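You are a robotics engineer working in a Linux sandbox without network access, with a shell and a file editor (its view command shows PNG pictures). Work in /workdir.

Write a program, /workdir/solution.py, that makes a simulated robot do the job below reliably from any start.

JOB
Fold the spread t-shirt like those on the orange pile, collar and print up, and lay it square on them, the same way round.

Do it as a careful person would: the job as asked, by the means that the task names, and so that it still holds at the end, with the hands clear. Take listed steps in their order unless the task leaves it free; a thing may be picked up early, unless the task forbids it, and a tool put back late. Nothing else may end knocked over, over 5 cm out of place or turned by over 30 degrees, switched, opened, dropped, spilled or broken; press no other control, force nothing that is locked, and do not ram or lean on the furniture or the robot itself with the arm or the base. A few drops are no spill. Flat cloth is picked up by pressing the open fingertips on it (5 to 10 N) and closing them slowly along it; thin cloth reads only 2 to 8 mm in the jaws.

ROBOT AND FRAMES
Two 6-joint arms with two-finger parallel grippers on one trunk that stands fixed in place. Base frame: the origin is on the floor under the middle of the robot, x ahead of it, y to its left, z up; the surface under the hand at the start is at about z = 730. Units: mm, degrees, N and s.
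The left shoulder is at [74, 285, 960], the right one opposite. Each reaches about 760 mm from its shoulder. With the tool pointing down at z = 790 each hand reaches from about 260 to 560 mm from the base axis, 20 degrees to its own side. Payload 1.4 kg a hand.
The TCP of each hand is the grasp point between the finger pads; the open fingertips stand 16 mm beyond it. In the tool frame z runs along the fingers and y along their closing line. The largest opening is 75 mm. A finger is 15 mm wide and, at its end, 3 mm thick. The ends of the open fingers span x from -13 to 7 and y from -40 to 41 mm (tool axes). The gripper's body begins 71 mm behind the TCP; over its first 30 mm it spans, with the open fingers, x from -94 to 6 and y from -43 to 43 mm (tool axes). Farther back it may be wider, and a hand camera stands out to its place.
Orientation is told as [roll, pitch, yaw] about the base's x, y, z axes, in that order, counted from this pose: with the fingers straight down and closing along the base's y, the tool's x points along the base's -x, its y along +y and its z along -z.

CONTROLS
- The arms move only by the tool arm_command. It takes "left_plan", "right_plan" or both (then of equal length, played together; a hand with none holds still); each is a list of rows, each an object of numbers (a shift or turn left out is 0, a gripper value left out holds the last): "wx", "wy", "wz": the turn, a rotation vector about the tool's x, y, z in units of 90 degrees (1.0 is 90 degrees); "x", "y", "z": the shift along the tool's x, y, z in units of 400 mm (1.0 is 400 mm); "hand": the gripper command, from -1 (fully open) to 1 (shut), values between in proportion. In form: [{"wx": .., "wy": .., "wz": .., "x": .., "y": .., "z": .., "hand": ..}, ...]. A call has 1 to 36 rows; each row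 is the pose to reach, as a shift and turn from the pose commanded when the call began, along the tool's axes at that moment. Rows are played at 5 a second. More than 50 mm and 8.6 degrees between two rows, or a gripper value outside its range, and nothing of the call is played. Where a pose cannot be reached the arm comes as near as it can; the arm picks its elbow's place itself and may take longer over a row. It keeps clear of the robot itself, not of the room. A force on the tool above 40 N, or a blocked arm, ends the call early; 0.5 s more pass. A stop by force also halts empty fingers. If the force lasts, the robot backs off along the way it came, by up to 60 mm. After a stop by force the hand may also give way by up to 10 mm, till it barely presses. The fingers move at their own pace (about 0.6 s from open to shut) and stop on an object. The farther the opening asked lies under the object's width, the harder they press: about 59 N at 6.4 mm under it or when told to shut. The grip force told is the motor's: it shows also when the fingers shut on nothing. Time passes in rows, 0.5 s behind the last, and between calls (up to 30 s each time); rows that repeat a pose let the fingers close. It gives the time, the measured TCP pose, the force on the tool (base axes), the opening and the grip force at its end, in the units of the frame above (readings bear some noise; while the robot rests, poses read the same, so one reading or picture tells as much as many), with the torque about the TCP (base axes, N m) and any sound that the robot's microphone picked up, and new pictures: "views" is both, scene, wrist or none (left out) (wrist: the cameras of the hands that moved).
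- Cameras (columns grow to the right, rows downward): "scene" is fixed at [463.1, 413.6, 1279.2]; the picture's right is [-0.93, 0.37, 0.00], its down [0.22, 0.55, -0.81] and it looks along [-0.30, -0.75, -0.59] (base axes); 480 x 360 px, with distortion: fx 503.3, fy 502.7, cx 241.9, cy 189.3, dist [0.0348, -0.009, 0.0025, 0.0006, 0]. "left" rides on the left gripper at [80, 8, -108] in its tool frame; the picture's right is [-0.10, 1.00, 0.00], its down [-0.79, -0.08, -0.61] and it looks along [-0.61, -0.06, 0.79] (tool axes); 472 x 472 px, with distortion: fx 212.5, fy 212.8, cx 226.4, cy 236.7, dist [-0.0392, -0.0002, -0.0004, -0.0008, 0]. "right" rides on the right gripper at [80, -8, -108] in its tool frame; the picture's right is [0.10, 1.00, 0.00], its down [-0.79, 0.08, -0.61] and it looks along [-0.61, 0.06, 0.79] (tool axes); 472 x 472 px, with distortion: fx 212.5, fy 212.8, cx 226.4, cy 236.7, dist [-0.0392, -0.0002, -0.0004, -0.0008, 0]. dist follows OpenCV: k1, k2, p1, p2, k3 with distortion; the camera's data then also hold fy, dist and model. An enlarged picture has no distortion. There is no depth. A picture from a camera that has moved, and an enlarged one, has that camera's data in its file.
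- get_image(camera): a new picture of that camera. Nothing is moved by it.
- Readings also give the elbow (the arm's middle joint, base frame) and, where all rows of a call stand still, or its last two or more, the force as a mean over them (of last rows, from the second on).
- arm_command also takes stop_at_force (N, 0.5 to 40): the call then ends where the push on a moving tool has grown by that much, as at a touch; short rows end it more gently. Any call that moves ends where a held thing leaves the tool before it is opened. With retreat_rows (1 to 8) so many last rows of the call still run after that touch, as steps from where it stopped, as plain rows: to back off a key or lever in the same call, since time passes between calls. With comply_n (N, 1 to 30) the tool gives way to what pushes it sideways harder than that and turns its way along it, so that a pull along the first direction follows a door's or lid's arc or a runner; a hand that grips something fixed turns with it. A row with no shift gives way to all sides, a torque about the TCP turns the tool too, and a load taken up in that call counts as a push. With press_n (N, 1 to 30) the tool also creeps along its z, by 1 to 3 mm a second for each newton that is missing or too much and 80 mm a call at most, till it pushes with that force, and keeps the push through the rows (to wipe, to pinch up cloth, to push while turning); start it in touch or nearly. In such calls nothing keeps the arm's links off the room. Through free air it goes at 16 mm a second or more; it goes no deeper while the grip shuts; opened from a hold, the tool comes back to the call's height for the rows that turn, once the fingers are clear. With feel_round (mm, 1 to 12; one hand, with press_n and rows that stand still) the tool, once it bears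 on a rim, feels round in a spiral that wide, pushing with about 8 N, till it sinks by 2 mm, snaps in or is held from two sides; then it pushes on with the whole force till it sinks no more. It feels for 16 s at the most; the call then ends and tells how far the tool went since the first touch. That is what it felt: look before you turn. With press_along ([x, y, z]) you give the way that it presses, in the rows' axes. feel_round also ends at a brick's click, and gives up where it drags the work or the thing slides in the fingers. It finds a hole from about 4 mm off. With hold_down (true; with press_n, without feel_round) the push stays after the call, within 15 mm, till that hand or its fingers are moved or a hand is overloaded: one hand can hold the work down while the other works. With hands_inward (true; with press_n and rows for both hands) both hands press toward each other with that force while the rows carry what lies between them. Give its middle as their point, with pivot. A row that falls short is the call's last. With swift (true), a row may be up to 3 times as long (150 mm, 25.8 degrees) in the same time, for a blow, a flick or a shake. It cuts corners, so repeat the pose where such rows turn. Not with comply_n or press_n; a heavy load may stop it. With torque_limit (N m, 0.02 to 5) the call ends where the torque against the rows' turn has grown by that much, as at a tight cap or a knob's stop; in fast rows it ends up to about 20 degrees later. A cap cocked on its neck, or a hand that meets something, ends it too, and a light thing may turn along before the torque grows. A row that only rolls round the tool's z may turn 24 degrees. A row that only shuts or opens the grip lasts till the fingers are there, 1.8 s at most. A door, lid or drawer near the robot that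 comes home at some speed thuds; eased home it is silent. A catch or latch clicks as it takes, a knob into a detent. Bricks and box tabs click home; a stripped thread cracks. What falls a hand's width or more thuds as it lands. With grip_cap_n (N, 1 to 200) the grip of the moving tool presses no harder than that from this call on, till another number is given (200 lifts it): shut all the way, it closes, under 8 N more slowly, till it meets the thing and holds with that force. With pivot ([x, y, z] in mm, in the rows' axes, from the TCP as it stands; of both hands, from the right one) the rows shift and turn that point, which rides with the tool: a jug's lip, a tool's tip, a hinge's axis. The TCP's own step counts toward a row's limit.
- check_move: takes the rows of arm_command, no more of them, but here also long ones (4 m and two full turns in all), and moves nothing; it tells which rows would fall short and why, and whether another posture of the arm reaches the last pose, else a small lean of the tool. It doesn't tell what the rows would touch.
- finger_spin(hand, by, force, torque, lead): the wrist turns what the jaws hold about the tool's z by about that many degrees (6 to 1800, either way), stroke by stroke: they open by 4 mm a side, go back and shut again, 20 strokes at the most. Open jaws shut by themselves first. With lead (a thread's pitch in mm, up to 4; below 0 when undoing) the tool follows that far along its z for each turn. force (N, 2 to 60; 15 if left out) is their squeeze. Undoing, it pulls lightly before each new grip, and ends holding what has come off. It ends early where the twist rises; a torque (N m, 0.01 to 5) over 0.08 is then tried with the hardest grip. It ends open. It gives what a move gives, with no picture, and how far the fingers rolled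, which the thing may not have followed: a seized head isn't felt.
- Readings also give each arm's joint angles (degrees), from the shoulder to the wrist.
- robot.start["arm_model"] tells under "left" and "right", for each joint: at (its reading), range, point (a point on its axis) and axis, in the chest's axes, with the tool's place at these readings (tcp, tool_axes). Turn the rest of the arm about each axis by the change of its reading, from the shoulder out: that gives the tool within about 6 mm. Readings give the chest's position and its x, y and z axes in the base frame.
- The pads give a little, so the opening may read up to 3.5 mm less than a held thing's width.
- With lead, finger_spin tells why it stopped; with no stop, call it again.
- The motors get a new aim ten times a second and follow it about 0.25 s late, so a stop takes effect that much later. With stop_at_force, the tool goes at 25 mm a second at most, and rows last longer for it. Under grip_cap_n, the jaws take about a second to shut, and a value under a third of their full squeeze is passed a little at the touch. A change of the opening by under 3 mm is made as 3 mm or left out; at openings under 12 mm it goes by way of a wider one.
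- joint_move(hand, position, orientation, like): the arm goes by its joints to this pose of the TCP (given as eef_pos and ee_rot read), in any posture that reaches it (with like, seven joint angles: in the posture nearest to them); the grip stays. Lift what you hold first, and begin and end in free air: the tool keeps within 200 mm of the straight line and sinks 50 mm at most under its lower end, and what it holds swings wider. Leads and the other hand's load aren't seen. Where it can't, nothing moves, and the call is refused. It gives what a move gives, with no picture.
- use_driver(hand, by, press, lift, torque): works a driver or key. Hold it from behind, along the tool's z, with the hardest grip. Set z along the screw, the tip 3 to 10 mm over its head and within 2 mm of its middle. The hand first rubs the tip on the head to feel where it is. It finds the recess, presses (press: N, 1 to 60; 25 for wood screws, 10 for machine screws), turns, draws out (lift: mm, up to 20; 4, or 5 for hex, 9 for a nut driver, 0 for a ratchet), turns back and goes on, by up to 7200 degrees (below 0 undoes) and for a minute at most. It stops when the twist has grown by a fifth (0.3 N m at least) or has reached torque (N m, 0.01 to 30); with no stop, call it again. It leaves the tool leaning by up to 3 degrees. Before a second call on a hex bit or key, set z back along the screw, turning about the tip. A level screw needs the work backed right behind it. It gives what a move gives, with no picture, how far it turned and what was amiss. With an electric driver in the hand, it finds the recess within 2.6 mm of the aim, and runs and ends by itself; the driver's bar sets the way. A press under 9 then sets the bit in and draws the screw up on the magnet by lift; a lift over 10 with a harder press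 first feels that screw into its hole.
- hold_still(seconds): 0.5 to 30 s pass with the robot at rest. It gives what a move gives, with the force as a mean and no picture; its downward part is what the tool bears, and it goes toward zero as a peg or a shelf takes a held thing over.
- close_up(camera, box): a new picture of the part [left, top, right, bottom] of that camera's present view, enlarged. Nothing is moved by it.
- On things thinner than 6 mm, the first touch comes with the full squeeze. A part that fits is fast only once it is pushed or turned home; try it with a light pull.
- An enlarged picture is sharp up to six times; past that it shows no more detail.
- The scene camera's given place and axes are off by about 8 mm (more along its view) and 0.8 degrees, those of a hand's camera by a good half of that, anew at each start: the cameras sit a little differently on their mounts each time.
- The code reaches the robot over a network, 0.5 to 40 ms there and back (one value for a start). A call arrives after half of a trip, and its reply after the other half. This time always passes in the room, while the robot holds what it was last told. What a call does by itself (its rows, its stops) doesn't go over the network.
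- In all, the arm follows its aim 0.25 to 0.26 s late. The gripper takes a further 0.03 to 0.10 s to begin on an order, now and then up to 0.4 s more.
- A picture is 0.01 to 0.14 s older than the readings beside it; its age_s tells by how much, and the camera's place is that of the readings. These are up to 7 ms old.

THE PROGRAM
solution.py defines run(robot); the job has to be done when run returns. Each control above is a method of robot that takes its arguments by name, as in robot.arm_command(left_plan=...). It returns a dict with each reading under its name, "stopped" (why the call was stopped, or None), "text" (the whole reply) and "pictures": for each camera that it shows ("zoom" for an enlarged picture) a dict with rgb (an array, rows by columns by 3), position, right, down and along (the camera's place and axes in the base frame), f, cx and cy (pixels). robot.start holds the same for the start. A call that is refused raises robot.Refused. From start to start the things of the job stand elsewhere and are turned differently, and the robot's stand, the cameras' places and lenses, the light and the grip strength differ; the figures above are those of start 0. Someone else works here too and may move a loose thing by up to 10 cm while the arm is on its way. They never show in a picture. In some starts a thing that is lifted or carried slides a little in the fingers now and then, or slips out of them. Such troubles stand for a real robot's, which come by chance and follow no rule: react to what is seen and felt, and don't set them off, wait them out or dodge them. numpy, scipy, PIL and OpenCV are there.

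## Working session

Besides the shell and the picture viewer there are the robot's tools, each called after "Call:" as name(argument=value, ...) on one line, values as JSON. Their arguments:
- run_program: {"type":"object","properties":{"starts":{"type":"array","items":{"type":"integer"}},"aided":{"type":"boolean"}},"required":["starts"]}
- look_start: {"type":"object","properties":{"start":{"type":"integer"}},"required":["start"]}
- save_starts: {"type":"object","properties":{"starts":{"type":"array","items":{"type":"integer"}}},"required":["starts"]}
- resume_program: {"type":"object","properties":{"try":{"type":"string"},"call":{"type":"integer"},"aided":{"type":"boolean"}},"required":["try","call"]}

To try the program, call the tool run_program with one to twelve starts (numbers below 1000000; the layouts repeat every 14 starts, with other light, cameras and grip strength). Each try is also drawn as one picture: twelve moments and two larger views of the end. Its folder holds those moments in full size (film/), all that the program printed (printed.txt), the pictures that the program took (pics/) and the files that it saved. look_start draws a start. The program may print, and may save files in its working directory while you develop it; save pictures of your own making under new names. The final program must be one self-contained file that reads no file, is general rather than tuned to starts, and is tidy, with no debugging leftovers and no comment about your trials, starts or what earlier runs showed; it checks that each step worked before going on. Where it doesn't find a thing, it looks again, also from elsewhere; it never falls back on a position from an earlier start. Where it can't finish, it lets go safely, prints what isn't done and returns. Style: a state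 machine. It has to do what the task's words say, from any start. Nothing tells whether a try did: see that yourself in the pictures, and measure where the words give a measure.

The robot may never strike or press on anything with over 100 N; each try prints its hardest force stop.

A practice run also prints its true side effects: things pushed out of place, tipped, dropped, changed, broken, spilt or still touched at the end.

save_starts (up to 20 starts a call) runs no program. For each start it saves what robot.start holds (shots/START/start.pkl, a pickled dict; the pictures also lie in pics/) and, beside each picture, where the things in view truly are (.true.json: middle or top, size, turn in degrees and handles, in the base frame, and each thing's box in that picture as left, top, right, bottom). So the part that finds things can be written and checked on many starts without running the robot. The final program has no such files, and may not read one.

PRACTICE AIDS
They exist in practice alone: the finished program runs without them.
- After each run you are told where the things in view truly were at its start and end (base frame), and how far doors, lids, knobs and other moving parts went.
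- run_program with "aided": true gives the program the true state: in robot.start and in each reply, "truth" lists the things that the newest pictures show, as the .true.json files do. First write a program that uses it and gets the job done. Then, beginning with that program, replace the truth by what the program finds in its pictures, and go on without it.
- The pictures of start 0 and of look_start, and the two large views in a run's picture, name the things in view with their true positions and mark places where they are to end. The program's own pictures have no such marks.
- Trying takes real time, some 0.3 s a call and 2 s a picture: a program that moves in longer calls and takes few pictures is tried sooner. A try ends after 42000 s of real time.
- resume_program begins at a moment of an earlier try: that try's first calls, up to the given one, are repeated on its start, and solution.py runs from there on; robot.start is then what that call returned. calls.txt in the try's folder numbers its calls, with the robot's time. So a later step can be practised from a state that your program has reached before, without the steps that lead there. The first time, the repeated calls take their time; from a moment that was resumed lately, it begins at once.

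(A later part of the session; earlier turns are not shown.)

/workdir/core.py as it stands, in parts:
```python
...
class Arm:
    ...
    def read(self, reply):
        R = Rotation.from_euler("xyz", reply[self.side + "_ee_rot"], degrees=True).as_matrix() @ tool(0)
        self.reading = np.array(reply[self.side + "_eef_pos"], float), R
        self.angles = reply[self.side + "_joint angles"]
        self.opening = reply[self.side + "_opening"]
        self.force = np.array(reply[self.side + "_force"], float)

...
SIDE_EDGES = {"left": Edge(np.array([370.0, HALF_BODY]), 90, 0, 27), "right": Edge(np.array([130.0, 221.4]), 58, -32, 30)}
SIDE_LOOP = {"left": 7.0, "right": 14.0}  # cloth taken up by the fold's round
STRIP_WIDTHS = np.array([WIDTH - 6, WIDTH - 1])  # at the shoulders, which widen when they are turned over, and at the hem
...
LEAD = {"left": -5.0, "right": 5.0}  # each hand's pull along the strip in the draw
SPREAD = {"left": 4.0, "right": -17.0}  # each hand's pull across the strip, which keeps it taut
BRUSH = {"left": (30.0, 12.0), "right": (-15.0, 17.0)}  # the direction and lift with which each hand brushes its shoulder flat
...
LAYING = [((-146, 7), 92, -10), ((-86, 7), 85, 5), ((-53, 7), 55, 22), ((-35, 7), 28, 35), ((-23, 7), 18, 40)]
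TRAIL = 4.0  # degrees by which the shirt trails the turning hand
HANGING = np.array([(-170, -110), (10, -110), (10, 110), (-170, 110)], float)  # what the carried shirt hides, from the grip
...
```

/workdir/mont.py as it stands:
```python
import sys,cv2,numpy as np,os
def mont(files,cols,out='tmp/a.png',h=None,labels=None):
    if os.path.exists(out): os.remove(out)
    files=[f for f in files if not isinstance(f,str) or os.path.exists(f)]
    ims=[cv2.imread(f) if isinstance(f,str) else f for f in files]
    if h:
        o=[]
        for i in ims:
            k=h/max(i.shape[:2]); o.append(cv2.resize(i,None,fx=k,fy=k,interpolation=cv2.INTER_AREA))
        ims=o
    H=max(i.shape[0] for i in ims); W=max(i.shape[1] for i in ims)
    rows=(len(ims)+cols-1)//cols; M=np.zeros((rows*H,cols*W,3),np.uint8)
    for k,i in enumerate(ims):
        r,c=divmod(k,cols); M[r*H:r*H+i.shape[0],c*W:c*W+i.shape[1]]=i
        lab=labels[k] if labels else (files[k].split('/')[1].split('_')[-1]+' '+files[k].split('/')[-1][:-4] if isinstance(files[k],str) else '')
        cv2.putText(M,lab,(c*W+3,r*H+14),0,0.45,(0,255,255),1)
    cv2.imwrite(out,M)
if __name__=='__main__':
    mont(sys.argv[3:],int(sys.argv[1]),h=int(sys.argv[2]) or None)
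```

```bash
cd /workdir && sed -n 330,660p p5_job.py; cat build.sh final.py
```

```text
        """Take the strip by both shoulders: the left hand first, which then leans back to make room for the right."""
        def take(side, fold):
            edge = SHOULDER_EDGES[side]
            return self.take_edges({side: edge._replace(uv=edge.uv + (0, fold))}, 2.0)

        left = self.arms["left"]
        self.hands.go({"right": PARK["right"]})
        holds = take("left", self.shirt[5])
        self.hands.go({"left": left.holding(left.tip + UP * 14, attitude(self.shirt[2] - 90, *WAITING))})
        return {**holds, **take("right", -self.shirt[3])}

    def release(self, opening, sweeps):
        """Let go with both hands, brush over what was pinched so that it falls flat, and rise."""
        self.check_hold(SIDES)
        self.note_look(*SIDES, "scene")
        self.hands.grip(dict.fromkeys(SIDES, opening))
        routes = {}
        for side, sweep in sweeps.items():
            p, R = self.arms[side].goal
            routes[side] = [self.arms[side].holding(p + R @ FINGERTIP + at(sweep * share, z), R)
                            for share, z in ((0.5, sweep[2]), (1, sweep[2]), (1.1, 35), (0.5, 110))]
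        self.hands.move(routes, step=28.0)

    def drag(self, side, route):
        other = SIDES[side == "left"]
        self.hands.go({side: raised(route[0], HOVER), other: PARK[other]}, {side: SHUT})
        self.hands.press({side: route[0]}, 4.0)
        arm = self.arms[side]
        depth = arm.told[0][2] - arm.nudged(*route[0], -arm.error[:6])[0][2]
        told = [arm.nudged(*raised(pose, depth), -arm.error[:6]) for pose in route[1:]]
        self.hands.send(subdivide({side: arm.told}, {side: told}, 22.0, 7.5))
        arm.goal = route[-1]
        self.hands.go({side: raised(route[-1], HOVER)}, step=35.0)

    def flip_poses(self, shirts):
        return {side: self.arms[side].touching(at(place(shirt, FLIP_GRIPS[side]), CLOTH), wrap(shirt[2]))
                for side, shirt in shirts.items()}

    def ready_to_flip(self):
        poses = self.flip_poses(dict.fromkeys(SIDES, self.shirt))
        if not all(poses.values()) or gap(self.arms, poses) < 45 or any(R[2, 2] > -0.92 for _, R in poses.values()):
            return False
        closer = {side: (p + (0, inward, 0), R) for (side, (p, R)), inward in zip(poses.items(), (-10, 10))}
        return self.hands.possible({side: self.approach(side, pose) + [pose] for side, pose in closer.items()})

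    def bite(self):
        """Slide one finger under the fold of the halved shirt and close the other on it from above."""
        arm, yaw, out = self.arms["right"], self.shirt[2] + 90, heading(self.shirt[2])
        across, spot = tool(yaw, 0, BITE_ROLL)[:, 1] * OPEN / 2, place(self.shirt, (self.shirt[3] + 15, 0))
        if depth_in(folded_shape(self.pile)[0], [spot])[0] > -35:
            raise Trouble("the fold lies too close to the pile")
        pose = arm.touching(at(spot, TABLE + 1) + across, yaw, roll=BITE_ROLL)
        self.track(self.hover({"right": pose})["right"])
        self.hands.go({"right": raised(pose, 45)})
        self.hands.press({"right": pose}, 3.0)
        skimming = raised(pose, arm.tip[2] - (pose[0] + pose[1] @ FINGERTIP)[2] + BITE_CLEARANCE)
        self.hands.go({"right": raised(skimming, 12)})
        self.hands.go({"right": skimming})
        self.note_look("right")
        self.hands.go({"right": (skimming[0] - at(out, 0) * BITE_SLIDE, skimming[1])}, step=12.0)
        shares = np.linspace(0, 1, 7)[1:]
        p, R = arm.goal
        self.hands.send({"right": arm.aims([(p - across * (1, 1, 0.75) * share, R) for share in shares])},
                        {"right": OPEN * (1 - shares)})
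        self.hands.grip({"right": SHUT})
        self.note_look("right")
        arm.goal = arm.pose
        self.check_hold(["right"], "the fingers did not catch the fold")

    def stroke(self, start, direction):
        """Smooth the laid shirt: one finger holds it down while the other, a little higher, brushes outward."""
        arm, sign = self.arms["right"], 1 if direction % 360 < 180 else -1
        pose = arm.touching(at(start, PILE_TOP + STROKE_HEIGHT), direction % 180 - 90, roll=sign * STROKE_ROLL)
        if pose is None:
            return
        p, R = pose
        widths = np.linspace(STROKE_OPENING, OPEN, 7)[1:]
        self.hands.go({"right": raised((p, R), 55)}, {"right": STROKE_OPENING})
        self.hands.press({"right": (p, R)}, STROKE_FORCE)
        self.hands.slide({"right": [sign * R[:, 1] * (STROKE_LAG + (width - STROKE_OPENING) / 2) for width in widths]}, {"right": widths})
        self.hands.go({"right": raised(arm.goal, 55)}, step=28.0)

    def let_go(self):
        """Set down what is held, open the hands and take them up and apart."""
        def move_tips(shifts):
            self.hands.go({side: self.arms[side].holding(self.arms[side].tip + shift, self.arms[side].goal[1])
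                           for side, shift in shifts.items()}, step=25.0)

        def drop(tip):
            over_pile = self.pile is not None and np.linalg.norm(tip[:2] - self.pile_middle) < 190
            return UP * min((PILE_TOP if over_pile else TABLE) + 30 - tip[2], 3)

        holding = {side: drop(arm.tip) for side, arm in self.arms.items() if arm.opening < 10}
        if holding:
            move_tips(holding)
            self.hands.grip(dict.fromkeys(holding, 40.0))
        for level, apart in ((TABLE + 70, 0), (PILE_TOP + 110, 50)):
            move_tips({side: (0, sign * apart, max(level - self.arms[side].tip[2], 0)) for side, sign in zip(SIDES, (1, -1))})
        self.hands.reset()
        self.hands.go(PARK, dict.fromkeys(SIDES, OPEN))

    # ------------------------------------------------------------ states

    def survey(self):
        first, self.first = self.first, []
        for spot in SURVEY_SPOTS:
            views = self.overview(spot)
            pose = search(views, mirrored(PATTERN), CLOTH, range(-180, 180, 6))[0]
            self.shirt = fit(spread_shape, pose, [40, 40, 10], views, rough=20.0)[0]
            self.note("spread", self.shirt, likeness(views, *self.outline()))
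            if likeness(views, *self.outline()) > 0.5:
                break
        else:
            raise Trouble("no spread shirt is to be seen")
        x, y = np.clip(place(self.shirt, MIDDLE), (380, -60), (480, 120))
        views += self.look_at({"left": (at((x, y + 130), CLOTH), -70, 340), "right": (at((x, y - 130), CLOTH), 70, 340)})
        views += self.look_at({"left": (at((x + 60, y + 150), CLOTH), 35, 280),
                               "right": (at((x - 40, y - 150), CLOTH), -30, 280)})
        self.shirt, errors, agree = fit(spread_shape, self.shirt, [40, 40, 10], first + views, learn=True)
        self.note("calibrated", self.shirt, agree, *errors.values())
        if any(share < 0.6 for share, view in zip(agree, first + views) if view.arm and len(view.edge) > 60):
            raise Trouble("the pictures of the shirt do not agree")
        for arm, error in errors.items():
            arm.error = error
            arm.goal = arm.pose
        self.find_pile()
        return "shift"

    def shift(self):
        self.locate(self.without_pile(self.overview(self.middle())), [40, 40, 10], swing=60)
        if self.ready_to_flip():
            return "flip"
        middle = place(self.shirt, MIDDLE)
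        goal = np.array([np.clip(middle[0], 445, 470), max(np.clip(middle[1], 0, 100), self.pile_middle[1] + 360)])
        spots = np.array([(u, v * sign) for u, v in DRAG_SPOTS for sign in (1, -1)], float)
        moves = np.array([heading(a) * d for a in range(0, 360, 10) for d in range(40, 281, 20)])
        uv, move = np.repeat(spots, len(moves), 0), np.tile(moves, (len(spots), 1))
        xy = place(self.shirt, uv)
        ends, angles = dragged(self.shirt, xy, move)
        length = np.linalg.norm(move, axis=1)
        pushing = ((mirrored(PATTERN)[:, None] - uv) * local(np.r_[0, 0, self.shirt[2]], move)).sum(2).max(0) / length
        cost = ((((ends - goal) / [18, 45]) ** 2).sum(1) + (wrap(angles - READY_ANGLE) / 7) ** 2
                + (length / 120) ** 2 + (pushing / 90) ** 2)
        self.drags += 1
        for k in np.argsort(cost)[:400 if self.drags <= MOST_DRAGS else 0]:
            for side, arm in self.arms.items():
                yaw = bearing(xy[k] + move[k] / 2 - arm.base[:2])
                route = [arm.touching(at(xy[k] + move[k] * share, CLOTH), yaw, 34) for share in (0, 0.5, 1)]
                if all(route) and min(p[0] for p, _ in route) > 265:
                    self.note("drag", side, uv[k], move[k], ends[k], angles[k], cost[k])
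                    self.drag(side, route)
                    self.shirt = np.r_[place(np.r_[ends[k], angles[k]], -MIDDLE), angles[k]]
                    return "shift"
        raise Trouble("the shirt cannot be slid within reach")

    def flip(self):
        poses = self.flip_poses(dict.fromkeys(SIDES, self.shirt))
        closer = self.flip_poses({side: self.track(view) for side, view in self.hover(poses).items()})
        self.press_on({side: closer[side] or poses[side] for side in SIDES}, FLIP_OPENING)
        self.pinch(dict.fromkeys(SIDES, (0, 0)), FLIP_OPENING)
        self.check_hold(SIDES, "the fingers did not catch the cloth")
        left, right = (self.arms[side].tip[:2] for side in SIDES)
        middle, angle, half = (left + right) / 2, bearing(left - right), np.linalg.norm(left - right) / 2 + 1.5

        def follow(stations, **pace):
            self.hands.move({side: [self.arms[side].holding(at(xy + sign * half * heading(yaw), z), tool(yaw))
                                    for xy, z, yaw in stations] for side, sign in zip(SIDES, (1, -1))}, **pace)
            self.check_hold(SIDES)

        hang = np.array([HANG[0], WORK_Y])
        follow([(middle, 790, angle)], step=25.0)
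        follow([(middle + (hang - middle) * share, z, angle + (90 - angle) * spun)
                for share, z, spun in ((0, 900, 0.2), (0.2, 1000, 0.6), (0.5, HANG[1], 0.9), (1, HANG[1], 1))], step=32.0, rest=2)
        self.note_look("scene")
        follow([(np.array([x, WORK_Y]), z, 90) for x, z in LAY], step=27.0)
        self.release(45.0, dict.fromkeys(SIDES, UP * 10))
        self.shape = flipped_shape
        self.shirt = np.array([LAY[-1][0] + 27 - FOLD, WORK_Y - 215, 90, FOLD, FOLD])
        return "side"

    def side(self):
        self.locate(self.without_pile(self.overview((400, self.middle()[1]))), [30, 30, 8, 15, 15])
        top, bottom = np.clip(STRIP_WIDTHS - self.shirt[3:5], FOLD - 10, FOLD + 4)
        holds = self.take_edges(SIDE_EDGES, 1.0)
        self.shirt[:2] += np.mean([self.arms[side].tip[:2] - place(self.shirt, uv) - offset
                                   for side, (uv, offset) in holds.items()], axis=0)
        routes = {}
        for side, edge in SIDE_EDGES.items():
            u, v = edge.uv - heading(edge.outward) * edge.bite
            fold = top + (bottom - top) * u / LENGTH + SIDE_LOOP[side]
            routes[side] = [self.arms[side].holding(
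                at(place(self.shirt, (u, fold + (v - fold) * np.cos(a))), CLOTH + 14 * a / np.pi + max(v - fold, 35) * 0.75 * np.sin(a)),
                tool(self.shirt[2] + edge.yaw * np.cos(a))) for a in np.radians([40, 65, 90, 115, 140, 160, 180])]
        self.hands.move(routes, step=25.0)
        self.release(36.0, {side: at(heading(self.shirt[2] - 90) * 40, lift) for side, lift in zip(SIDES, (0, 9))})
        self.shape, self.shirt = strip_shape, np.r_[self.shirt, top, bottom]
        return "halve"

    def halve(self):
        self.locate(self.without_pile(self.overview(self.middle())), [20, 20, 5, 8, 8, 20, 20])
        top, bottom = (self.shirt[5:7] - self.shirt[3:5]) / 2
        width = self.shirt[3:7].sum() / 2
        holds = self.take_shoulders()
        self.note("grips", *[x for hold in holds.values() for x in hold])
        shoulders = np.mean([hold.uv[0] for hold in holds.values()])
        line = np.r_[place(self.shirt, (0, top)), self.shirt[2] + np.degrees((bottom - top) / LENGTH)]
        draw = LENGTH - (HEM_Y - line[1]) / heading(line[2])[1]
        hem = np.r_[place(line, (LENGTH - draw, 0)), line[2]]

        def station(side, back, height, attitudes, lead=0):
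            """A hand that holds the cloth nearer to the collar keeps farther from the fold, so that both sides are taut."""
            u, v = holds[side].uv
            back, height = (back, height) + unit(np.array([back - DEPTH, height])) * (shoulders - u + lead * LEAD[side])
            return self.arms[side].holding(at(place(hem, (-back, v - top + SPREAD[side])), CLOTH + height),
                                           attitude(hem[2] - 90, *attitudes[side]))

        def follow(stations, **pace):
            self.hands.move({side: [station(side, *point) for point in stations] for side in SIDES}, step=25.0, **pace)
            self.check_hold(SIDES)

        lifted = LENGTH - draw - shoulders + 15
        follow([(lifted, 35, RISING, 1), ((lifted + DRAW[0]) / 2, DRAW[1] * 0.7, ALOFT, 1), (*DRAW, ALOFT, 1), (*DRAW, ALOFT, 1)]
               + [(*point, ALOFT) for point in ARC_UP], rest=1)
        hem = self.find_hem(hem)
        follow([(*point, ALOFT, -1.5) for point in ARC_DOWN] + [(*LANDED, LANDING, -1.5)])
        self.release(18.0, {side: at(heading(hem[2] + outward) * 45, lift) for side, (outward, lift) in BRUSH.items()})
        self.shape = folded_shape
        self.shirt = np.r_[place(hem, (10, 0)), hem[2] - 180, DEPTH, width + 4, CLOTH + 12]
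        self.hands.go({"left": self.arms["left"].holding(self.arms["left"].tip + (0, 150, 60), tool(-10))})
        self.hands.go({"left": PARK["left"]})
        return "carry"

    def carry(self):
        self.find_pile()
        views = [view for yaw, ahead in ((0, 0), (45, 40))
                 for view in self.look_at({"right": (at(place(self.shirt, (DEPTH / 2 + ahead, 0)), CLOTH), yaw, 290)})]
        self.locate(self.without_pile(views), [20, 20, 5, 12, 8, 1])
        self.bite()
        arm = self.arms["right"]
        yaw, spin = self.shirt[2] + 90, wrap(self.pile[2] - self.shirt[2]) - TRAIL
        self.note("bite", *((self.shirt[3], 0) + local(self.shirt, arm.tip[:2]) * (-1, 1)))
        route = ([(arm.tip[:2] + heading(self.shirt[2]) * 25, 25, 0, BITE_ROLL)]
                 + [(place(self.pile, uv), *rest) for uv, *rest in CARRYING])
        self.hands.move({"right": [arm.holding(at(xy, TABLE + z), tool(yaw + spin * share, 0, roll)) for xy, z, share, roll in route]},
                        step=28.0, rest=1)
        self.check_hold(["right"])
        return "lay"

    def lay(self):
        arm = self.arms["right"]
        self.follow_pile()

        def laying(uv, z, most):
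            """The hand rolls toward the robot no farther than the robot's stand allows."""
            tip = at(place(self.pile, np.add(uv, (self.pile[3], 0))), PILE_TOP + z)
            for roll in np.arange(most, -36, -5):
                R = tool(self.pile[2] + 90 - TRAIL, 0, roll)
                if arm.clears(tip - R @ FINGERTIP, R):
                    break
            return arm.holding(tip, R)

        self.hands.move({"right": [laying(*point) for point in LAYING]}, step=20.0)
        self.check_hold(["right"])
        self.note_look("right", "scene")
        self.hands.grip({"right": 40.0})
        p, R = arm.goal
        back = p + R @ FINGERTIP - R[:, 2] * 40 + at(heading(self.pile[2]), 0) * 8
        self.hands.move({"right": [arm.holding(back, R), arm.holding(back + UP * 90, R)]}, step=20.0)
        return "smooth"

    def smooth(self):
        laid = self.find_laid()
        for uv, direction in STROKES:
            self.stroke(place(laid, np.add(uv, (laid[3], 0))), laid[2] + direction)
        return "inspect"

    def inspect(self):
        laid = self.find_laid()
        self.hands.go(PARK)
        self.note_look("scene")
        top, below = (local(self.pile, folded_shape(shirt)[0]) for shirt in (laid, self.pile))
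        edges = np.abs(np.r_[top.min(0) - below.min(0), top.max(0) - below.max(0)]).max()
        size = np.abs(laid[3:5] - self.pile[3:5]).max()
        verdict = "Done" if max(edges, size) <= TOLERANCE else "Not done neatly"
        print(f"{verdict}: the shirt lies on the pile, its size off by {size:.0f} mm and its edges by up to {edges:.0f} mm")
        return None

    def recover(self):
        """Let go, see what form the shirt is in, and go on from there."""
        self.let_go()
        if self.pile is None:
            return "survey"
        for spot in SURVEY_SPOTS:
            views, found = self.without_pile(self.overview(spot)), []
            for state, (shape, sizes, angles) in FORMS.items():
                shirt = np.r_[search(views, *shape(np.r_[0, 0, 0, sizes]), angles)[0], sizes]
                shirt = fit(shape, shirt, [20, 20, 6] + [8] * len(sizes), views, rough=20.0)[0]
                found.append((likeness(views, *shape(shirt)), state, shape, shirt))
            self.note("forms", *[(state, round(like, 2)) for like, state, _, _ in found])
            like, state, shape, shirt = max(found, key=lambda entry: entry[0])
            if like > 0.75 and shape is folded_shape:
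                views = self.look_at({"right": (at(place(shirt, (DEPTH / 2, 0)), CLOTH), 0, 290)})
                shirt = find_folded(self.without_pile(views)[0], FORMS[state][1])
            if like > 0.75 and shirt is not None:
                self.shape, self.shirt = shape, shirt
                return state
        return "inspect" if {"carry", "lay", "smooth", "inspect"} & set(self.setbacks) else "give_up"

    def give_up(self):
        print("Not done:", next(LEFT_TO_DO[state] for state in reversed(self.setbacks) if state in LEFT_TO_DO))
        self.let_go()
        return None


def run(robot):
    job, state = Job(robot), "survey"
    while state:
        state = job.step(state)
cat p1_head.py p2_arm.py p3_vision.py p4_motion.py p5_job.py > core.py
# core.py without the development hooks -> final_solution.py
import re
s=open('core.py').read()
s=re.sub(r'    def note(_look)?\(self, \*\w+\):\n        pass\n\n','',s)
s=re.sub(r'\n *self\.note(_look)?\(.*','',s)
assert 'note' not in s
open('final_solution.py','w').write(s)
```

```bash
cd /workdir && sed -i 's/^TRAIL = 4.0/TRAIL = 2.0/; s/^SIDE_LOOP = {"left": 7.0, "right": 14.0}/SIDE_LOOP = {"left": 7.0, "right": 15.0}/; s/^SPREAD = {"left": 4.0, "right": -17.0}/SPREAD = {"left": 3.0, "right": -18.0}/' p5_job.py && grep -n "^TRAIL\|^SIDE_LOOP\|^SPREAD" p5_job.py && sh build.sh && python final.py && python -m pyflakes final_solution.py 2>/dev/null; python -c "import ast;ast.parse(open('/workdir/final_solution.py').read())" && timeout 500 python mock.py q 2>&1 | tail -20; cp final_solution.py tmp/sol_071.py; cp core.py tmp/core_071.py; cp final_solution.py solution.py
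```

```text
34:SIDE_LOOP = {"left": 7.0, "right": 15.0}  # cloth taken up by the fold's round
48:SPREAD = {"left": 3.0, "right": -18.0}  # each hand's pull across the strip, which keeps it taut
57:TRAIL = 2.0  # degrees by which the shirt trails the turning hand
Done: the shirt lies on the pile, its size off by 3 mm and its edges by up to 3 mm
4 t=201 calls 131 pics 45 survey:47 shift:163 flip:69 side:55 halve:39 carry:304 lay:501 smooth:506 inspect:533
Done: the shirt lies on the pile, its size off by 3 mm and its edges by up to 3 mm
5 t=197 calls 129 pics 45 survey:74 shift:172 flip:77 side:56 halve:35 carry:296 lay:468 smooth:482 inspect:528
Done: the shirt lies on the pile, its size off by 3 mm and its edges by up to 2 mm
6 t=199 calls 131 pics 45 survey:82 shift:174 flip:56 side:57 halve:35 carry:290 lay:490 smooth:499 inspect:514
Done: the shirt lies on the pile, its size off by 3 mm and its edges by up to 2 mm
7 t=206 calls 138 pics 46 survey:54 shift:167 flip:78 side:57 halve:26 carry:296 lay:492 smooth:501 inspect:518
Done: the shirt lies on the pile, its size off by 3 mm and its edges by up to 2 mm
8 t=210 calls 140 pics 48 survey:58 shift:128 flip:76 side:54 halve:33 carry:291 lay:461 smooth:474 inspect:531
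Done: the shirt lies on the pile, its size off by 3 mm and its edges by up to 2 mm
9 t=203 calls 134 pics 45 survey:46 shift:164 flip:86 side:57 halve:33 carry:288 lay:508 smooth:512 inspect:533
Done: the shirt lies on the pile, its size off by 3 mm and its edges by up to 2 mm
10 t=194 calls 129 pics 45 survey:60 shift:169 flip:81 side:57 halve:32 carry:281 lay:535 smooth:535 inspect:533
Done: the shirt lies on the pile, its size off by 3 mm and its edges by up to 2 mm
11 t=213 calls 141 pics 48 survey:67 shift:170 flip:102 side:55 halve:34 carry:290 lay:444 smooth:461 inspect:528
Done: the shirt lies on the pile, its size off by 2 mm and its edges by up to 2 mm
12 t=203 calls 134 pics 45 survey:43 shift:163 flip:71 side:56 halve:33 carry:290 lay:505 smooth:512 inspect:532
Done: the shirt lies on the pile, its size off by 2 mm and its edges by up to 1 mm
13 t=203 calls 133 pics 45 survey:40 shift:155 flip:81 side:56 halve:35 carry:287 lay:506 smooth:510 inspect:533
```

Call:
run_program(starts=[172,173,174,175,176,177,178,179,180,181,182,183])

```text
start 172: the program ran to its end; ended at 207 s after 164 calls; force stops 0; side effects: none; picture: runs/071_start172/film.png
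truly, at the start (base frame, mm): orange t-shirt middle [416.0, -57.0, 732.0], its own corners (two of the hem, then the upper outer ends) [[636.0, -185.0, 732.0], [604.0, 115.0, 733.0], [291.0, 162.0, 733.0], [340.0, -296.0, 733.0]], the middle of its top edge [237.0, -76.0, 732.0], 100% lying open; folded orange t-shirt middle [312.0, -471.0, 781.0], turned -90.0 degrees; folded orange t-shirt middle [318.0, -473.0, 760.0], turned -89.0 degrees; folded orange t-shirt middle [312.0, -468.0, 740.0], turned -91.0 degrees
truly, at the end (base frame, mm): orange t-shirt middle [300.0, -467.0, 802.0], its own corners (two of the hem, then the upper outer ends) [[403.0, -432.0, 806.0], [399.0, -501.0, 798.0], [321.0, -424.0, 811.0], [310.0, -459.0, 796.0]], the middle of its top edge [383.0, -482.0, 803.0], 29% lying open; folded orange t-shirt middle [310.0, -472.0, 781.0], turned -90.0 degrees; folded orange t-shirt middle [316.0, -473.0, 760.0], turned -89.0 degrees; folded orange t-shirt middle [310.0, -468.0, 740.0], turned -92.0 degrees
Done: the shirt lies on the pile, its size off by 13 mm and its edges by up to 20 mm

start 173: the program ran to its end; ended at 202 s after 156 calls; force stops 0; side effects: none; picture: runs/071_start173/film.png
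truly, at the start (base frame, mm): orange t-shirt middle [509.0, 101.0, 732.0], its own corners (two of the hem, then the upper outer ends) [[728.0, -29.0, 732.0], [699.0, 271.0, 732.0], [386.0, 321.0, 733.0], [431.0, -138.0, 733.0]], the middle of its top edge [330.0, 84.0, 732.0], 100% lying open; folded orange t-shirt middle [412.0, -371.0, 781.0], turned -90.0 degrees; folded orange t-shirt middle [418.0, -373.0, 760.0], turned -89.0 degrees; folded orange t-shirt middle [412.0, -368.0, 740.0], turned -91.0 degrees
truly, at the end (base frame, mm): orange t-shirt middle [405.0, -370.0, 802.0], its own corners (two of the hem, then the upper outer ends) [[502.0, -358.0, 801.0], [492.0, -404.0, 798.0], [452.0, -337.0, 806.0], [393.0, -369.0, 796.0]], the middle of its top edge [495.0, -372.0, 798.0], 28% lying open; folded orange t-shirt middle [412.0, -371.0, 781.0], turned -90.0 degrees; folded orange t-shirt middle [418.0, -373.0, 760.0], turned -89.0 degrees; folded orange t-shirt middle [412.0, -368.0, 740.0], turned -91.0 degrees
Done: the shirt lies on the pile, its size off by 5 mm and its edges by up to 10 mm

start 174: the program ran to its end; ended at 212 s after 168 calls; force stops 0; side effects: none; picture: runs/071_start174/film.png
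truly, at the start (base frame, mm): orange t-shirt middle [501.0, 123.0, 732.0], its own corners (two of the hem, then the upper outer ends) [[678.0, -60.0, 732.0], [728.0, 237.0, 732.0], [440.0, 367.0, 733.0], [363.0, -87.0, 733.0]], the middle of its top edge [324.0, 153.0, 732.0], 100% lying open; folded orange t-shirt middle [412.0, -321.0, 781.0], turned -90.0 degrees; folded orange t-shirt middle [419.0, -323.0, 760.0], turned -89.0 degrees; folded orange t-shirt middle [413.0, -318.0, 740.0], turned -91.0 degrees
truly, at the end (base frame, mm): orange t-shirt middle [398.0, -322.0, 802.0], its own corners (two of the hem, then the upper outer ends) [[491.0, -300.0, 801.0], [483.0, -363.0, 798.0], [441.0, -287.0, 807.0], [414.0, -322.0, 796.0]], the middle of its top edge [484.0, -328.0, 806.0], 28% lying open; folded orange t-shirt middle [412.0, -321.0, 781.0], turned -90.0 degrees; folded orange t-shirt middle [419.0, -323.0, 760.0], turned -89.0 degrees; folded orange t-shirt middle [413.0, -318.0, 740.0], turned -91.0 degrees
Done: the shirt lies on the pile, its size off by 8 mm and its edges by up to 12 mm

start 175: the program ran to its end; ended at 202 s after 159 calls; force stops 0; side effects: none; picture: runs/071_start175/film.png
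truly, at the start (base frame, mm): orange t-shirt middle [429.0, 78.0, 732.0], its own corners (two of the hem, then the upper outer ends) [[627.0, -81.0, 732.0], [641.0, 219.0, 732.0], [338.0, 312.0, 733.0], [318.0, -148.0, 733.0]], the middle of its top edge [249.0, 86.0, 732.0], 100% lying open; folded orange t-shirt middle [312.0, -371.0, 781.0], turned -90.0 degrees; folded orange t-shirt middle [318.0, -373.0, 760.0], turned -89.0 degrees; folded orange t-shirt middle [312.0, -368.0, 740.0], turned -91.0 degrees
truly, at the end (base frame, mm): orange t-shirt middle [306.0, -372.0, 802.0], its own corners (two of the hem, then the upper outer ends) [[401.0, -349.0, 802.0], [396.0, -402.0, 797.0], [346.0, -338.0, 804.0], [301.0, -366.0, 796.0]], the middle of its top edge [392.0, -374.0, 807.0], 28% lying open; folded orange t-shirt middle [312.0, -371.0, 781.0], turned -90.0 degrees; folded orange t-shirt middle [318.0, -373.0, 760.0], turned -89.0 degrees; folded orange t-shirt middle [312.0, -368.0, 740.0], turned -91.0 degrees
Done: the shirt lies on the pile, its size off by 10 mm and its edges by up to 10 mm

start 176: the program ran to its end; ended at 217 s after 167 calls; force stops 0; side effects: none; picture: runs/071_start176/film.png
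truly, at the start (base frame, mm): orange t-shirt middle [467.0, -4.0, 732.0], its own corners (two of the hem, then the upper outer ends) [[635.0, -195.0, 732.0], [700.0, 99.0, 732.0], [418.0, 242.0, 733.0], [319.0, -207.0, 733.0]], the middle of its top edge [291.0, 35.0, 732.0], 100% lying open; folded orange t-shirt middle [362.0, -421.0, 781.0], turned -90.0 degrees; folded orange t-shirt middle [368.0, -423.0, 760.0], turned -89.0 degrees; folded orange t-shirt middle [362.0, -418.0, 740.0], turned -91.0 degrees
truly, at the end (base frame, mm): orange t-shirt middle [360.0, -424.0, 803.0], its own corners (two of the hem, then the upper outer ends) [[451.0, -394.0, 802.0], [442.0, -461.0, 798.0], [405.0, -391.0, 804.0], [377.0, -443.0, 801.0]], the middle of its top edge [439.0, -426.0, 800.0], 26% lying open; folded orange t-shirt middle [362.0, -421.0, 781.0], turned -90.0 degrees; folded orange t-shirt middle [368.0, -423.0, 760.0], turned -89.0 degrees; folded orange t-shirt middle [362.0, -418.0, 740.0], turned -91.0 degrees
Done: the shirt lies on the pile, its size off by 3 mm and its edges by up to 7 mm

start 177: the program ran to its end; ended at 215 s after 166 calls; force stops 0; side effects: none; picture: runs/071_start177/film.png
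truly, at the start (base frame, mm): orange t-shirt middle [432.0, -45.0, 732.0], its own corners (two of the hem, then the upper outer ends) [[616.0, -221.0, 732.0], [655.0, 78.0, 733.0], [362.0, 197.0, 733.0], [302.0, -260.0, 733.0]], the middle of its top edge [254.0, -21.0, 732.0], 100% lying open; folded orange t-shirt middle [312.0, -471.0, 781.0], turned -90.0 degrees; folded orange t-shirt middle [318.0, -473.0, 760.0], turned -89.0 degrees; folded orange t-shirt middle [312.0, -468.0, 740.0], turned -91.0 degrees
truly, at the end (base frame, mm): orange t-shirt middle [304.0, -471.0, 802.0], its own corners (two of the hem, then the upper outer ends) [[405.0, -441.0, 803.0], [400.0, -511.0, 798.0], [336.0, -437.0, 811.0], [332.0, -440.0, 800.0]], the middle of its top edge [384.0, -481.0, 797.0], 30% lying open; folded orange t-shirt middle [312.0, -472.0, 781.0], turned -90.0 degrees; folded orange t-shirt middle [318.0, -473.0, 760.0], turned -89.0 degrees; folded orange t-shirt middle [312.0, -468.0, 740.0], turned -91.0 degrees
Done: the shirt lies on the pile, its size off by 18 mm and its edges by up to 15 mm

start 178: the program ran to its end; ended at 211 s after 163 calls; force stops 0; side effects: none; picture: runs/071_start178/film.png
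truly, at the start (base frame, mm): orange t-shirt middle [481.0, -89.0, 732.0], its own corners (two of the hem, then the upper outer ends) [[695.0, -227.0, 732.0], [677.0, 73.0, 732.0], [366.0, 134.0, 733.0], [394.0, -325.0, 733.0]], the middle of its top edge [301.0, -100.0, 732.0], 100% lying open; folded orange t-shirt middle [362.0, -521.0, 781.0], turned -90.0 degrees; folded orange t-shirt middle [368.0, -523.0, 760.0], turned -89.0 degrees; folded orange t-shirt middle [362.0, -518.0, 740.0], turned -91.0 degrees
truly, at the end (base frame, mm): orange t-shirt middle [362.0, -518.0, 803.0], its own corners (two of the hem, then the upper outer ends) [[440.0, -507.0, 806.0], [442.0, -547.0, 797.0], [426.0, -502.0, 810.0], [378.0, -488.0, 805.0]], the middle of its top edge [455.0, -517.0, 804.0], 28% lying open; folded orange t-shirt middle [362.0, -521.0, 781.0], turned -90.0 degrees; folded orange t-shirt middle [368.0, -523.0, 760.0], turned -89.0 degrees; folded orange t-shirt middle [362.0, -518.0, 740.0], turned -91.0 degrees
Done: the shirt lies on the pile, its size off by 21 mm and its edges by up to 20 mm

start 179: the program ran to its end; ended at 231 s after 181 calls; force stops 0; side effects: none; picture: runs/071_start179/film.png
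truly, at the start (base frame, mm): orange t-shirt middle [479.0, 92.0, 732.0], its own corners (two of the hem, then the upper outer ends) [[618.0, -120.0, 732.0], [723.0, 162.0, 732.0], [465.0, 344.0, 733.0], [303.0, -88.0, 733.0]], the middle of its top edge [310.0, 156.0, 732.0], 100% lying open; folded orange t-shirt middle [362.0, -371.0, 781.0], turned -90.0 degrees; folded orange t-shirt middle [368.0, -373.0, 760.0], turned -89.0 degrees; folded orange t-shirt middle [362.0, -368.0, 740.0], turned -91.0 degrees
truly, at the end (base frame, mm): orange t-shirt middle [354.0, -369.0, 802.0], its own corners (two of the hem, then the upper outer ends) [[453.0, -347.0, 801.0], [455.0, -403.0, 799.0], [386.0, -325.0, 809.0], [334.0, -346.0, 796.0]], the middle of its top edge [437.0, -379.0, 797.0], 30% lying open; folded orange t-shirt middle [362.0, -371.0, 781.0], turned -90.0 degrees; folded orange t-shirt middle [368.0, -373.0, 760.0], turned -89.0 degrees; folded orange t-shirt middle [362.0, -368.0, 740.0], turned -91.0 degrees
Done: the shirt lies on the pile, its size off by 13 mm and its edges by up to 16 mm

start 180: the program ran to its end; ended at 211 s after 158 calls; force stops 0; side effects: none; picture: runs/071_start180/film.png
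truly, at the start (base frame, mm): orange t-shirt middle [428.0, 1.0, 732.0], its own corners (two of the hem, then the upper outer ends) [[590.0, -195.0, 732.0], [664.0, 97.0, 732.0], [387.0, 249.0, 733.0], [274.0, -197.0, 733.0]], the middle of its top edge [254.0, 45.0, 732.0], 100% lying open; folded orange t-shirt middle [312.0, -421.0, 781.0], turned -90.0 degrees; folded orange t-shirt middle [318.0, -423.0, 760.0], turned -89.0 degrees; folded orange t-shirt middle [312.0, -418.0, 740.0], turned -91.0 degrees
truly, at the end (base frame, mm): orange t-shirt middle [297.0, -424.0, 802.0], its own corners (two of the hem, then the upper outer ends) [[397.0, -416.0, 801.0], [400.0, -460.0, 800.0], [318.0, -394.0, 816.0], [280.0, -421.0, 796.0]], the middle of its top edge [376.0, -421.0, 801.0], 29% lying open; folded orange t-shirt middle [312.0, -421.0, 781.0], turned -90.0 degrees; folded orange t-shirt middle [318.0, -423.0, 760.0], turned -89.0 degrees; folded orange t-shirt middle [312.0, -418.0, 740.0], turned -91.0 degrees
Done: the shirt lies on the pile, its size off by 10 mm and its edges by up to 8 mm

start 181: the program ran to its end; ended at 208 s after 161 calls; force stops 0; side effects: none; picture: runs/071_start181/film.png
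truly, at the start (base frame, mm): orange t-shirt middle [374.0, -90.0, 732.0], its own corners (two of the hem, then the upper outer ends) [[575.0, -247.0, 732.0], [584.0, 54.0, 732.0], [280.0, 143.0, 733.0], [266.0, -317.0, 733.0]], the middle of its top edge [194.0, -85.0, 732.0], 100% lying open; folded orange t-shirt middle [312.0, -471.0, 781.0], turned -90.0 degrees; folded orange t-shirt middle [318.0, -473.0, 760.0], turned -89.0 degrees; folded orange t-shirt middle [312.0, -468.0, 740.0], turned -91.0 degrees
truly, at the end (base frame, mm): orange t-shirt middle [294.0, -474.0, 803.0], its own corners (two of the hem, then the upper outer ends) [[401.0, -449.0, 804.0], [393.0, -502.0, 798.0], [323.0, -433.0, 812.0], [286.0, -472.0, 796.0]], the middle of its top edge [372.0, -467.0, 803.0], 28% lying open; folded orange t-shirt middle [308.0, -473.0, 781.0], turned -91.0 degrees; folded orange t-shirt middle [315.0, -475.0, 760.0], turned -90.0 degrees; folded orange t-shirt middle [309.0, -469.0, 740.0], turned -93.0 degrees
Done: the shirt lies on the pile, its size off by 6 mm and its edges by up to 8 mm

start 182: the program ran to its end; ended at 196 s after 147 calls; force stops 0; side effects: none; picture: runs/071_start182/film.png
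truly, at the start (base frame, mm): orange t-shirt middle [420.0, -46.0, 732.0], its own corners (two of the hem, then the upper outer ends) [[610.0, -215.0, 732.0], [639.0, 84.0, 733.0], [342.0, 193.0, 733.0], [297.0, -265.0, 733.0]], the middle of its top edge [241.0, -28.0, 732.0], 100% lying open; folded orange t-shirt middle [312.0, -521.0, 781.0], turned -90.0 degrees; folded orange t-shirt middle [318.0, -523.0, 760.0], turned -89.0 degrees; folded orange t-shirt middle [312.0, -518.0, 740.0], turned -91.0 degrees
truly, at the end (base frame, mm): orange t-shirt middle [308.0, -520.0, 803.0], its own corners (two of the hem, then the upper outer ends) [[398.0, -505.0, 803.0], [396.0, -558.0, 799.0], [357.0, -493.0, 802.0], [290.0, -455.0, 799.0]], the middle of its top edge [394.0, -535.0, 797.0], 28% lying open; folded orange t-shirt middle [312.0, -521.0, 781.0], turned -90.0 degrees; folded orange t-shirt middle [318.0, -523.0, 760.0], turned -89.0 degrees; folded orange t-shirt middle [312.0, -518.0, 740.0], turned -91.0 degrees
Done: the shirt lies on the pile, its size off by 14 mm and its edges by up to 16 mm

start 183: the program ran to its end; ended at 213 s after 151 calls; force stops 0; side effects: none; picture: runs/071_start183/film.png
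truly, at the start (base frame, mm): orange t-shirt middle [494.0, 42.0, 732.0], its own corners (two of the hem, then the upper outer ends) [[702.0, -105.0, 732.0], [697.0, 196.0, 732.0], [389.0, 270.0, 733.0], [397.0, -190.0, 733.0]], the middle of its top edge [314.0, 39.0, 732.0], 100% lying open; folded orange t-shirt middle [412.0, -371.0, 781.0], turned -90.0 degrees; folded orange t-shirt middle [418.0, -373.0, 760.0], turned -89.0 degrees; folded orange t-shirt middle [412.0, -368.0, 740.0], turned -91.0 degrees
truly, at the end (base frame, mm): orange t-shirt middle [400.0, -369.0, 802.0], its own corners (two of the hem, then the upper outer ends) [[492.0, -328.0, 801.0], [490.0, -401.0, 803.0], [438.0, -348.0, 803.0], [402.0, -343.0, 796.0]], the middle of its top edge [479.0, -394.0, 796.0], 29% lying open; folded orange t-shirt middle [412.0, -371.0, 781.0], turned -90.0 degrees; folded orange t-shirt middle [418.0, -373.0, 760.0], turned -89.0 degrees; folded orange t-shirt middle [412.0, -368.0, 740.0], turned -91.0 degrees
Done: the shirt lies on the pile, its size off by 22 mm and its edges by up to 16 mm
```

```bash
cd /workdir; cat t31.py; cat t46.py; python t31.py 071 top; cp tmp/a.png tmp/a_top.png; python t31.py 071 oblique; cp tmp/a.png tmp/a_obl.png
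```

```text
# end views of a clean run from pics/: top view before and after smoothing (t31.py RUN top|oblique|bundle)
import sys,glob,json,cv2,numpy as np
from core import *
from show import top
from mont import mont
run,kind=sys.argv[1:3]; ims=[];lab=[]
def pic(f):
    d=json.load(open(f[:-3]+'json')); d['rgb']=cv2.imread(f)[...,::-1].copy(); v=View(d); v.raw=d['rgb']; return v
for d in sorted(glob.glob(f'runs/{run}_start*'),key=lambda d:int(d.split('start')[1])):
    s=d.split('start')[1]
    if len(sys.argv)>3 and s not in sys.argv[3:]: continue
    fs=sorted(glob.glob(d+'/pics/*_right.png'))
    if kind=='oblique':
        ims.append(cv2.resize(pic(fs[-1]).raw[:260,90:370,::-1],None,fx=1.15,fy=1.15,interpolation=cv2.INTER_CUBIC)); lab.append(s)
    elif kind=='top':
        p=pic(fs[-10]); g=find_folded(p,PILE_FORM); g=fit(folded_shape,g,[20,20,10,10,10,1],[p])[0]; c=place(g,(g[3]/2,0))
        for f in (fs[-4],fs[-2]):
            im=top([pic(f)],816,c[0]-140,c[0]+140,c[1]-135,c[1]+135,1.25)
            P=folded_shape(g)[0]; cv2.polylines(im,[np.c_[(c[1]+135-P[:,1])/1.25,(c[0]+140-P[:,0])/1.25].astype(np.int32)],True,(255,255,0)); ims.append(im); lab.append(s)
    else:
        ims.append(pic(fs[-8]).raw[:260,90:370,::-1]); lab.append(s)
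mont(ims,6 if kind=='top' else 4,labels=lab)
import sys, glob
from PIL import Image, ImageDraw
import numpy as np
run=sys.argv[1]; lo,hi=int(sys.argv[2]),int(sys.argv[3])
ds=sorted(glob.glob(f'runs/{run}_start*'), key=lambda d:int(d.split('start')[1]))[lo:hi]
W=Image.new('RGB',(1500,500*((len(ds)+1)//2)*3//4))
def crop(im,box):
    a=np.asarray(im.crop(box).convert('RGB')).astype(int)
    m=(a[...,0]>200)&(a[...,2]>200)&(a[...,1]<90)
    ys,xs=np.nonzero(m)
    if len(xs)==0: return im.crop(box).resize((375,375))
    cx,cy=(xs.min()+xs.max())/2+box[0],(ys.min()+ys.max())/2+box[1]
    r=max(np.ptp(xs),np.ptp(ys))/2+12
    return im.crop((int(cx-r),int(cy-r),int(cx+r),int(cy+r))).resize((375,375),Image.LANCZOS)
for i,d in enumerate(ds):
    im=Image.open(d+'/film.png')
    x,y=(i%2)*750,(i//2)*375
    W.paste(crop(im,(0,600,640,1000)),(x,y)); W.paste(crop(im,(640,600,1280,1000)),(x+375,y))
    ImageDraw.Draw(W).text((x+4,y+4),d.split('/')[-1],fill='white')
W.save('tmp/a.png')
```

View /workdir/tmp/a_top.png

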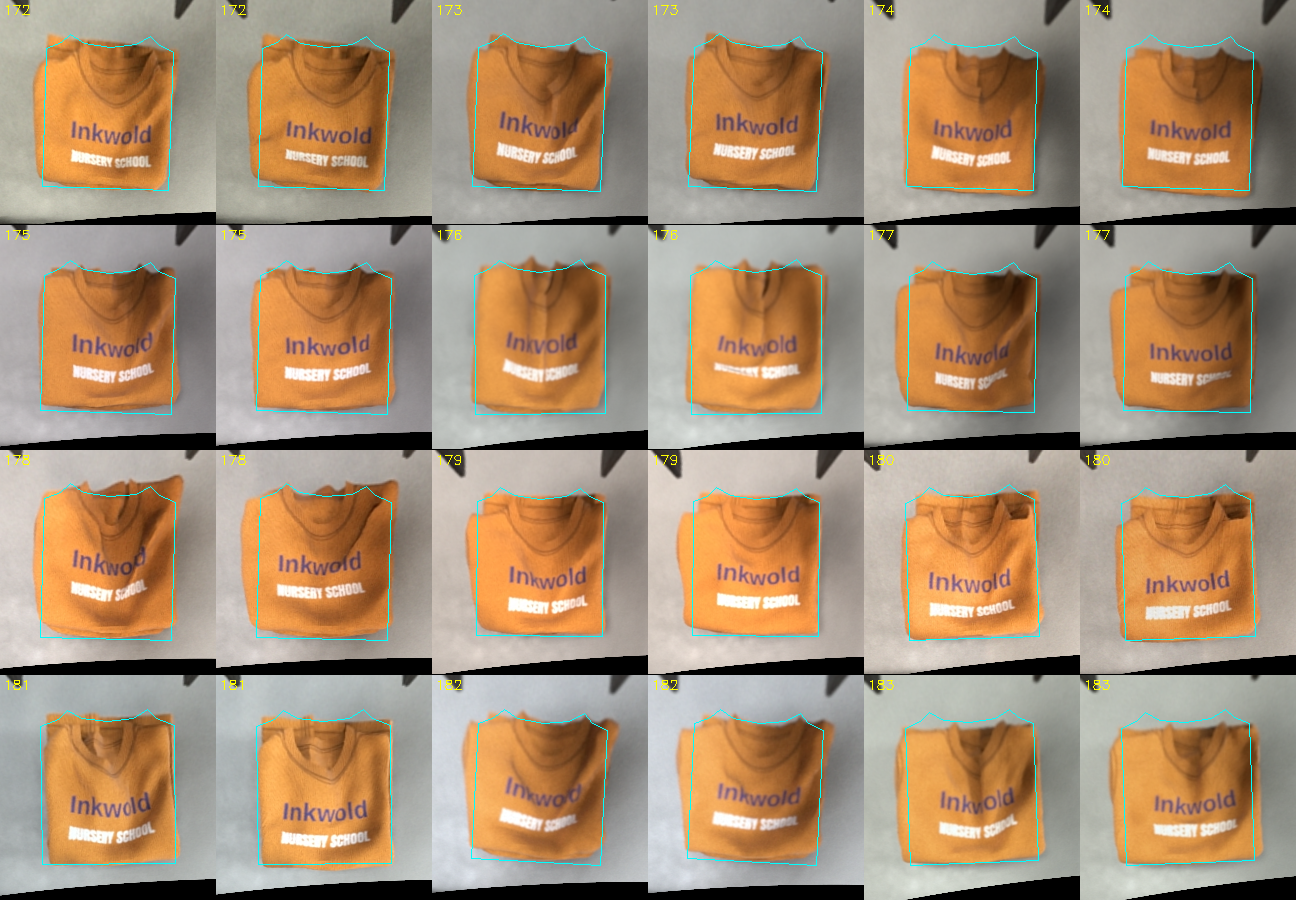

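View /workdir/tmp/a_obl.png

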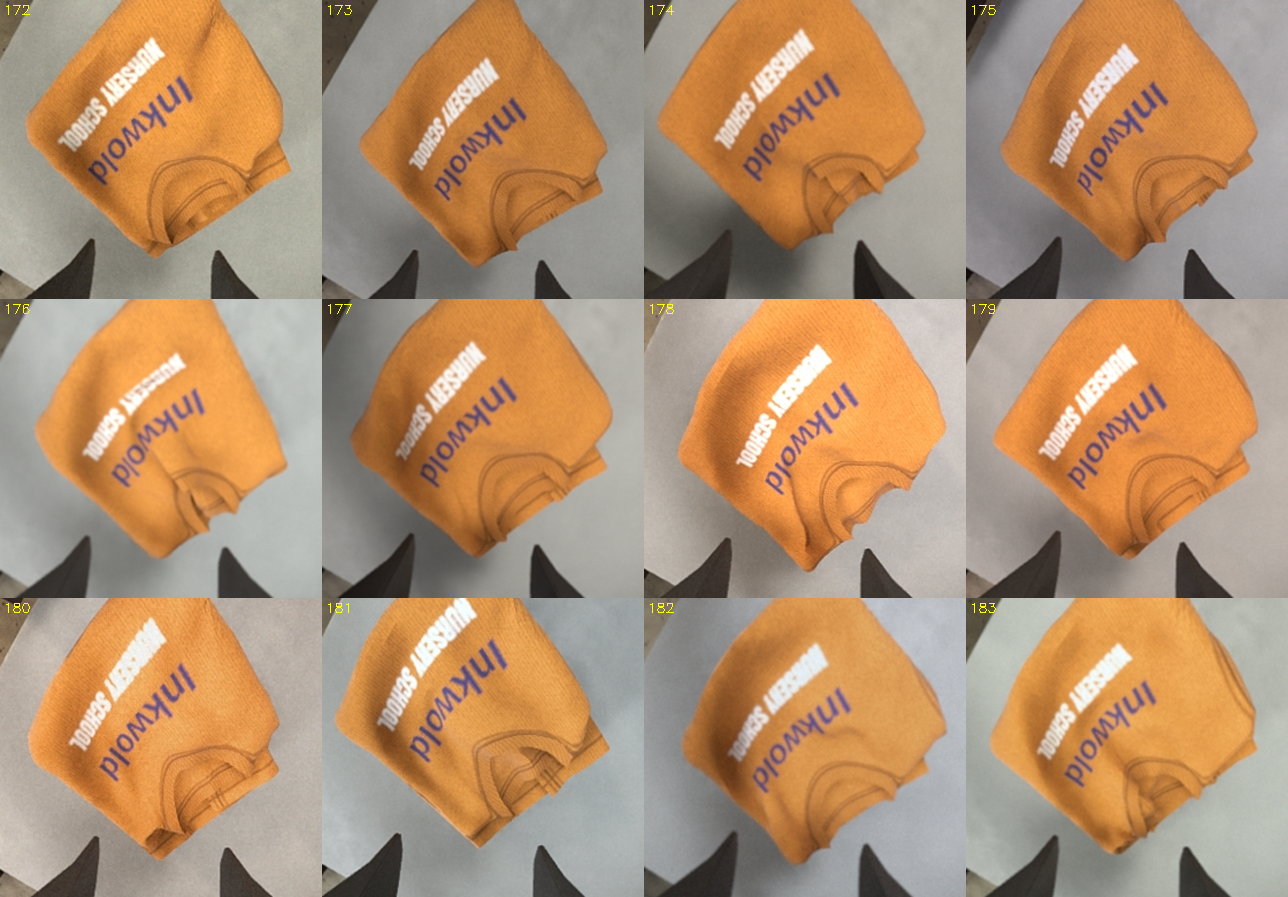

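```bash
cd /workdir && python t46.py 071 0 6; cp tmp/a.png tmp/a1.png; python t46.py 071 6 12; cp tmp/a.png tmp/a2.png
```

```text
(no output)
```

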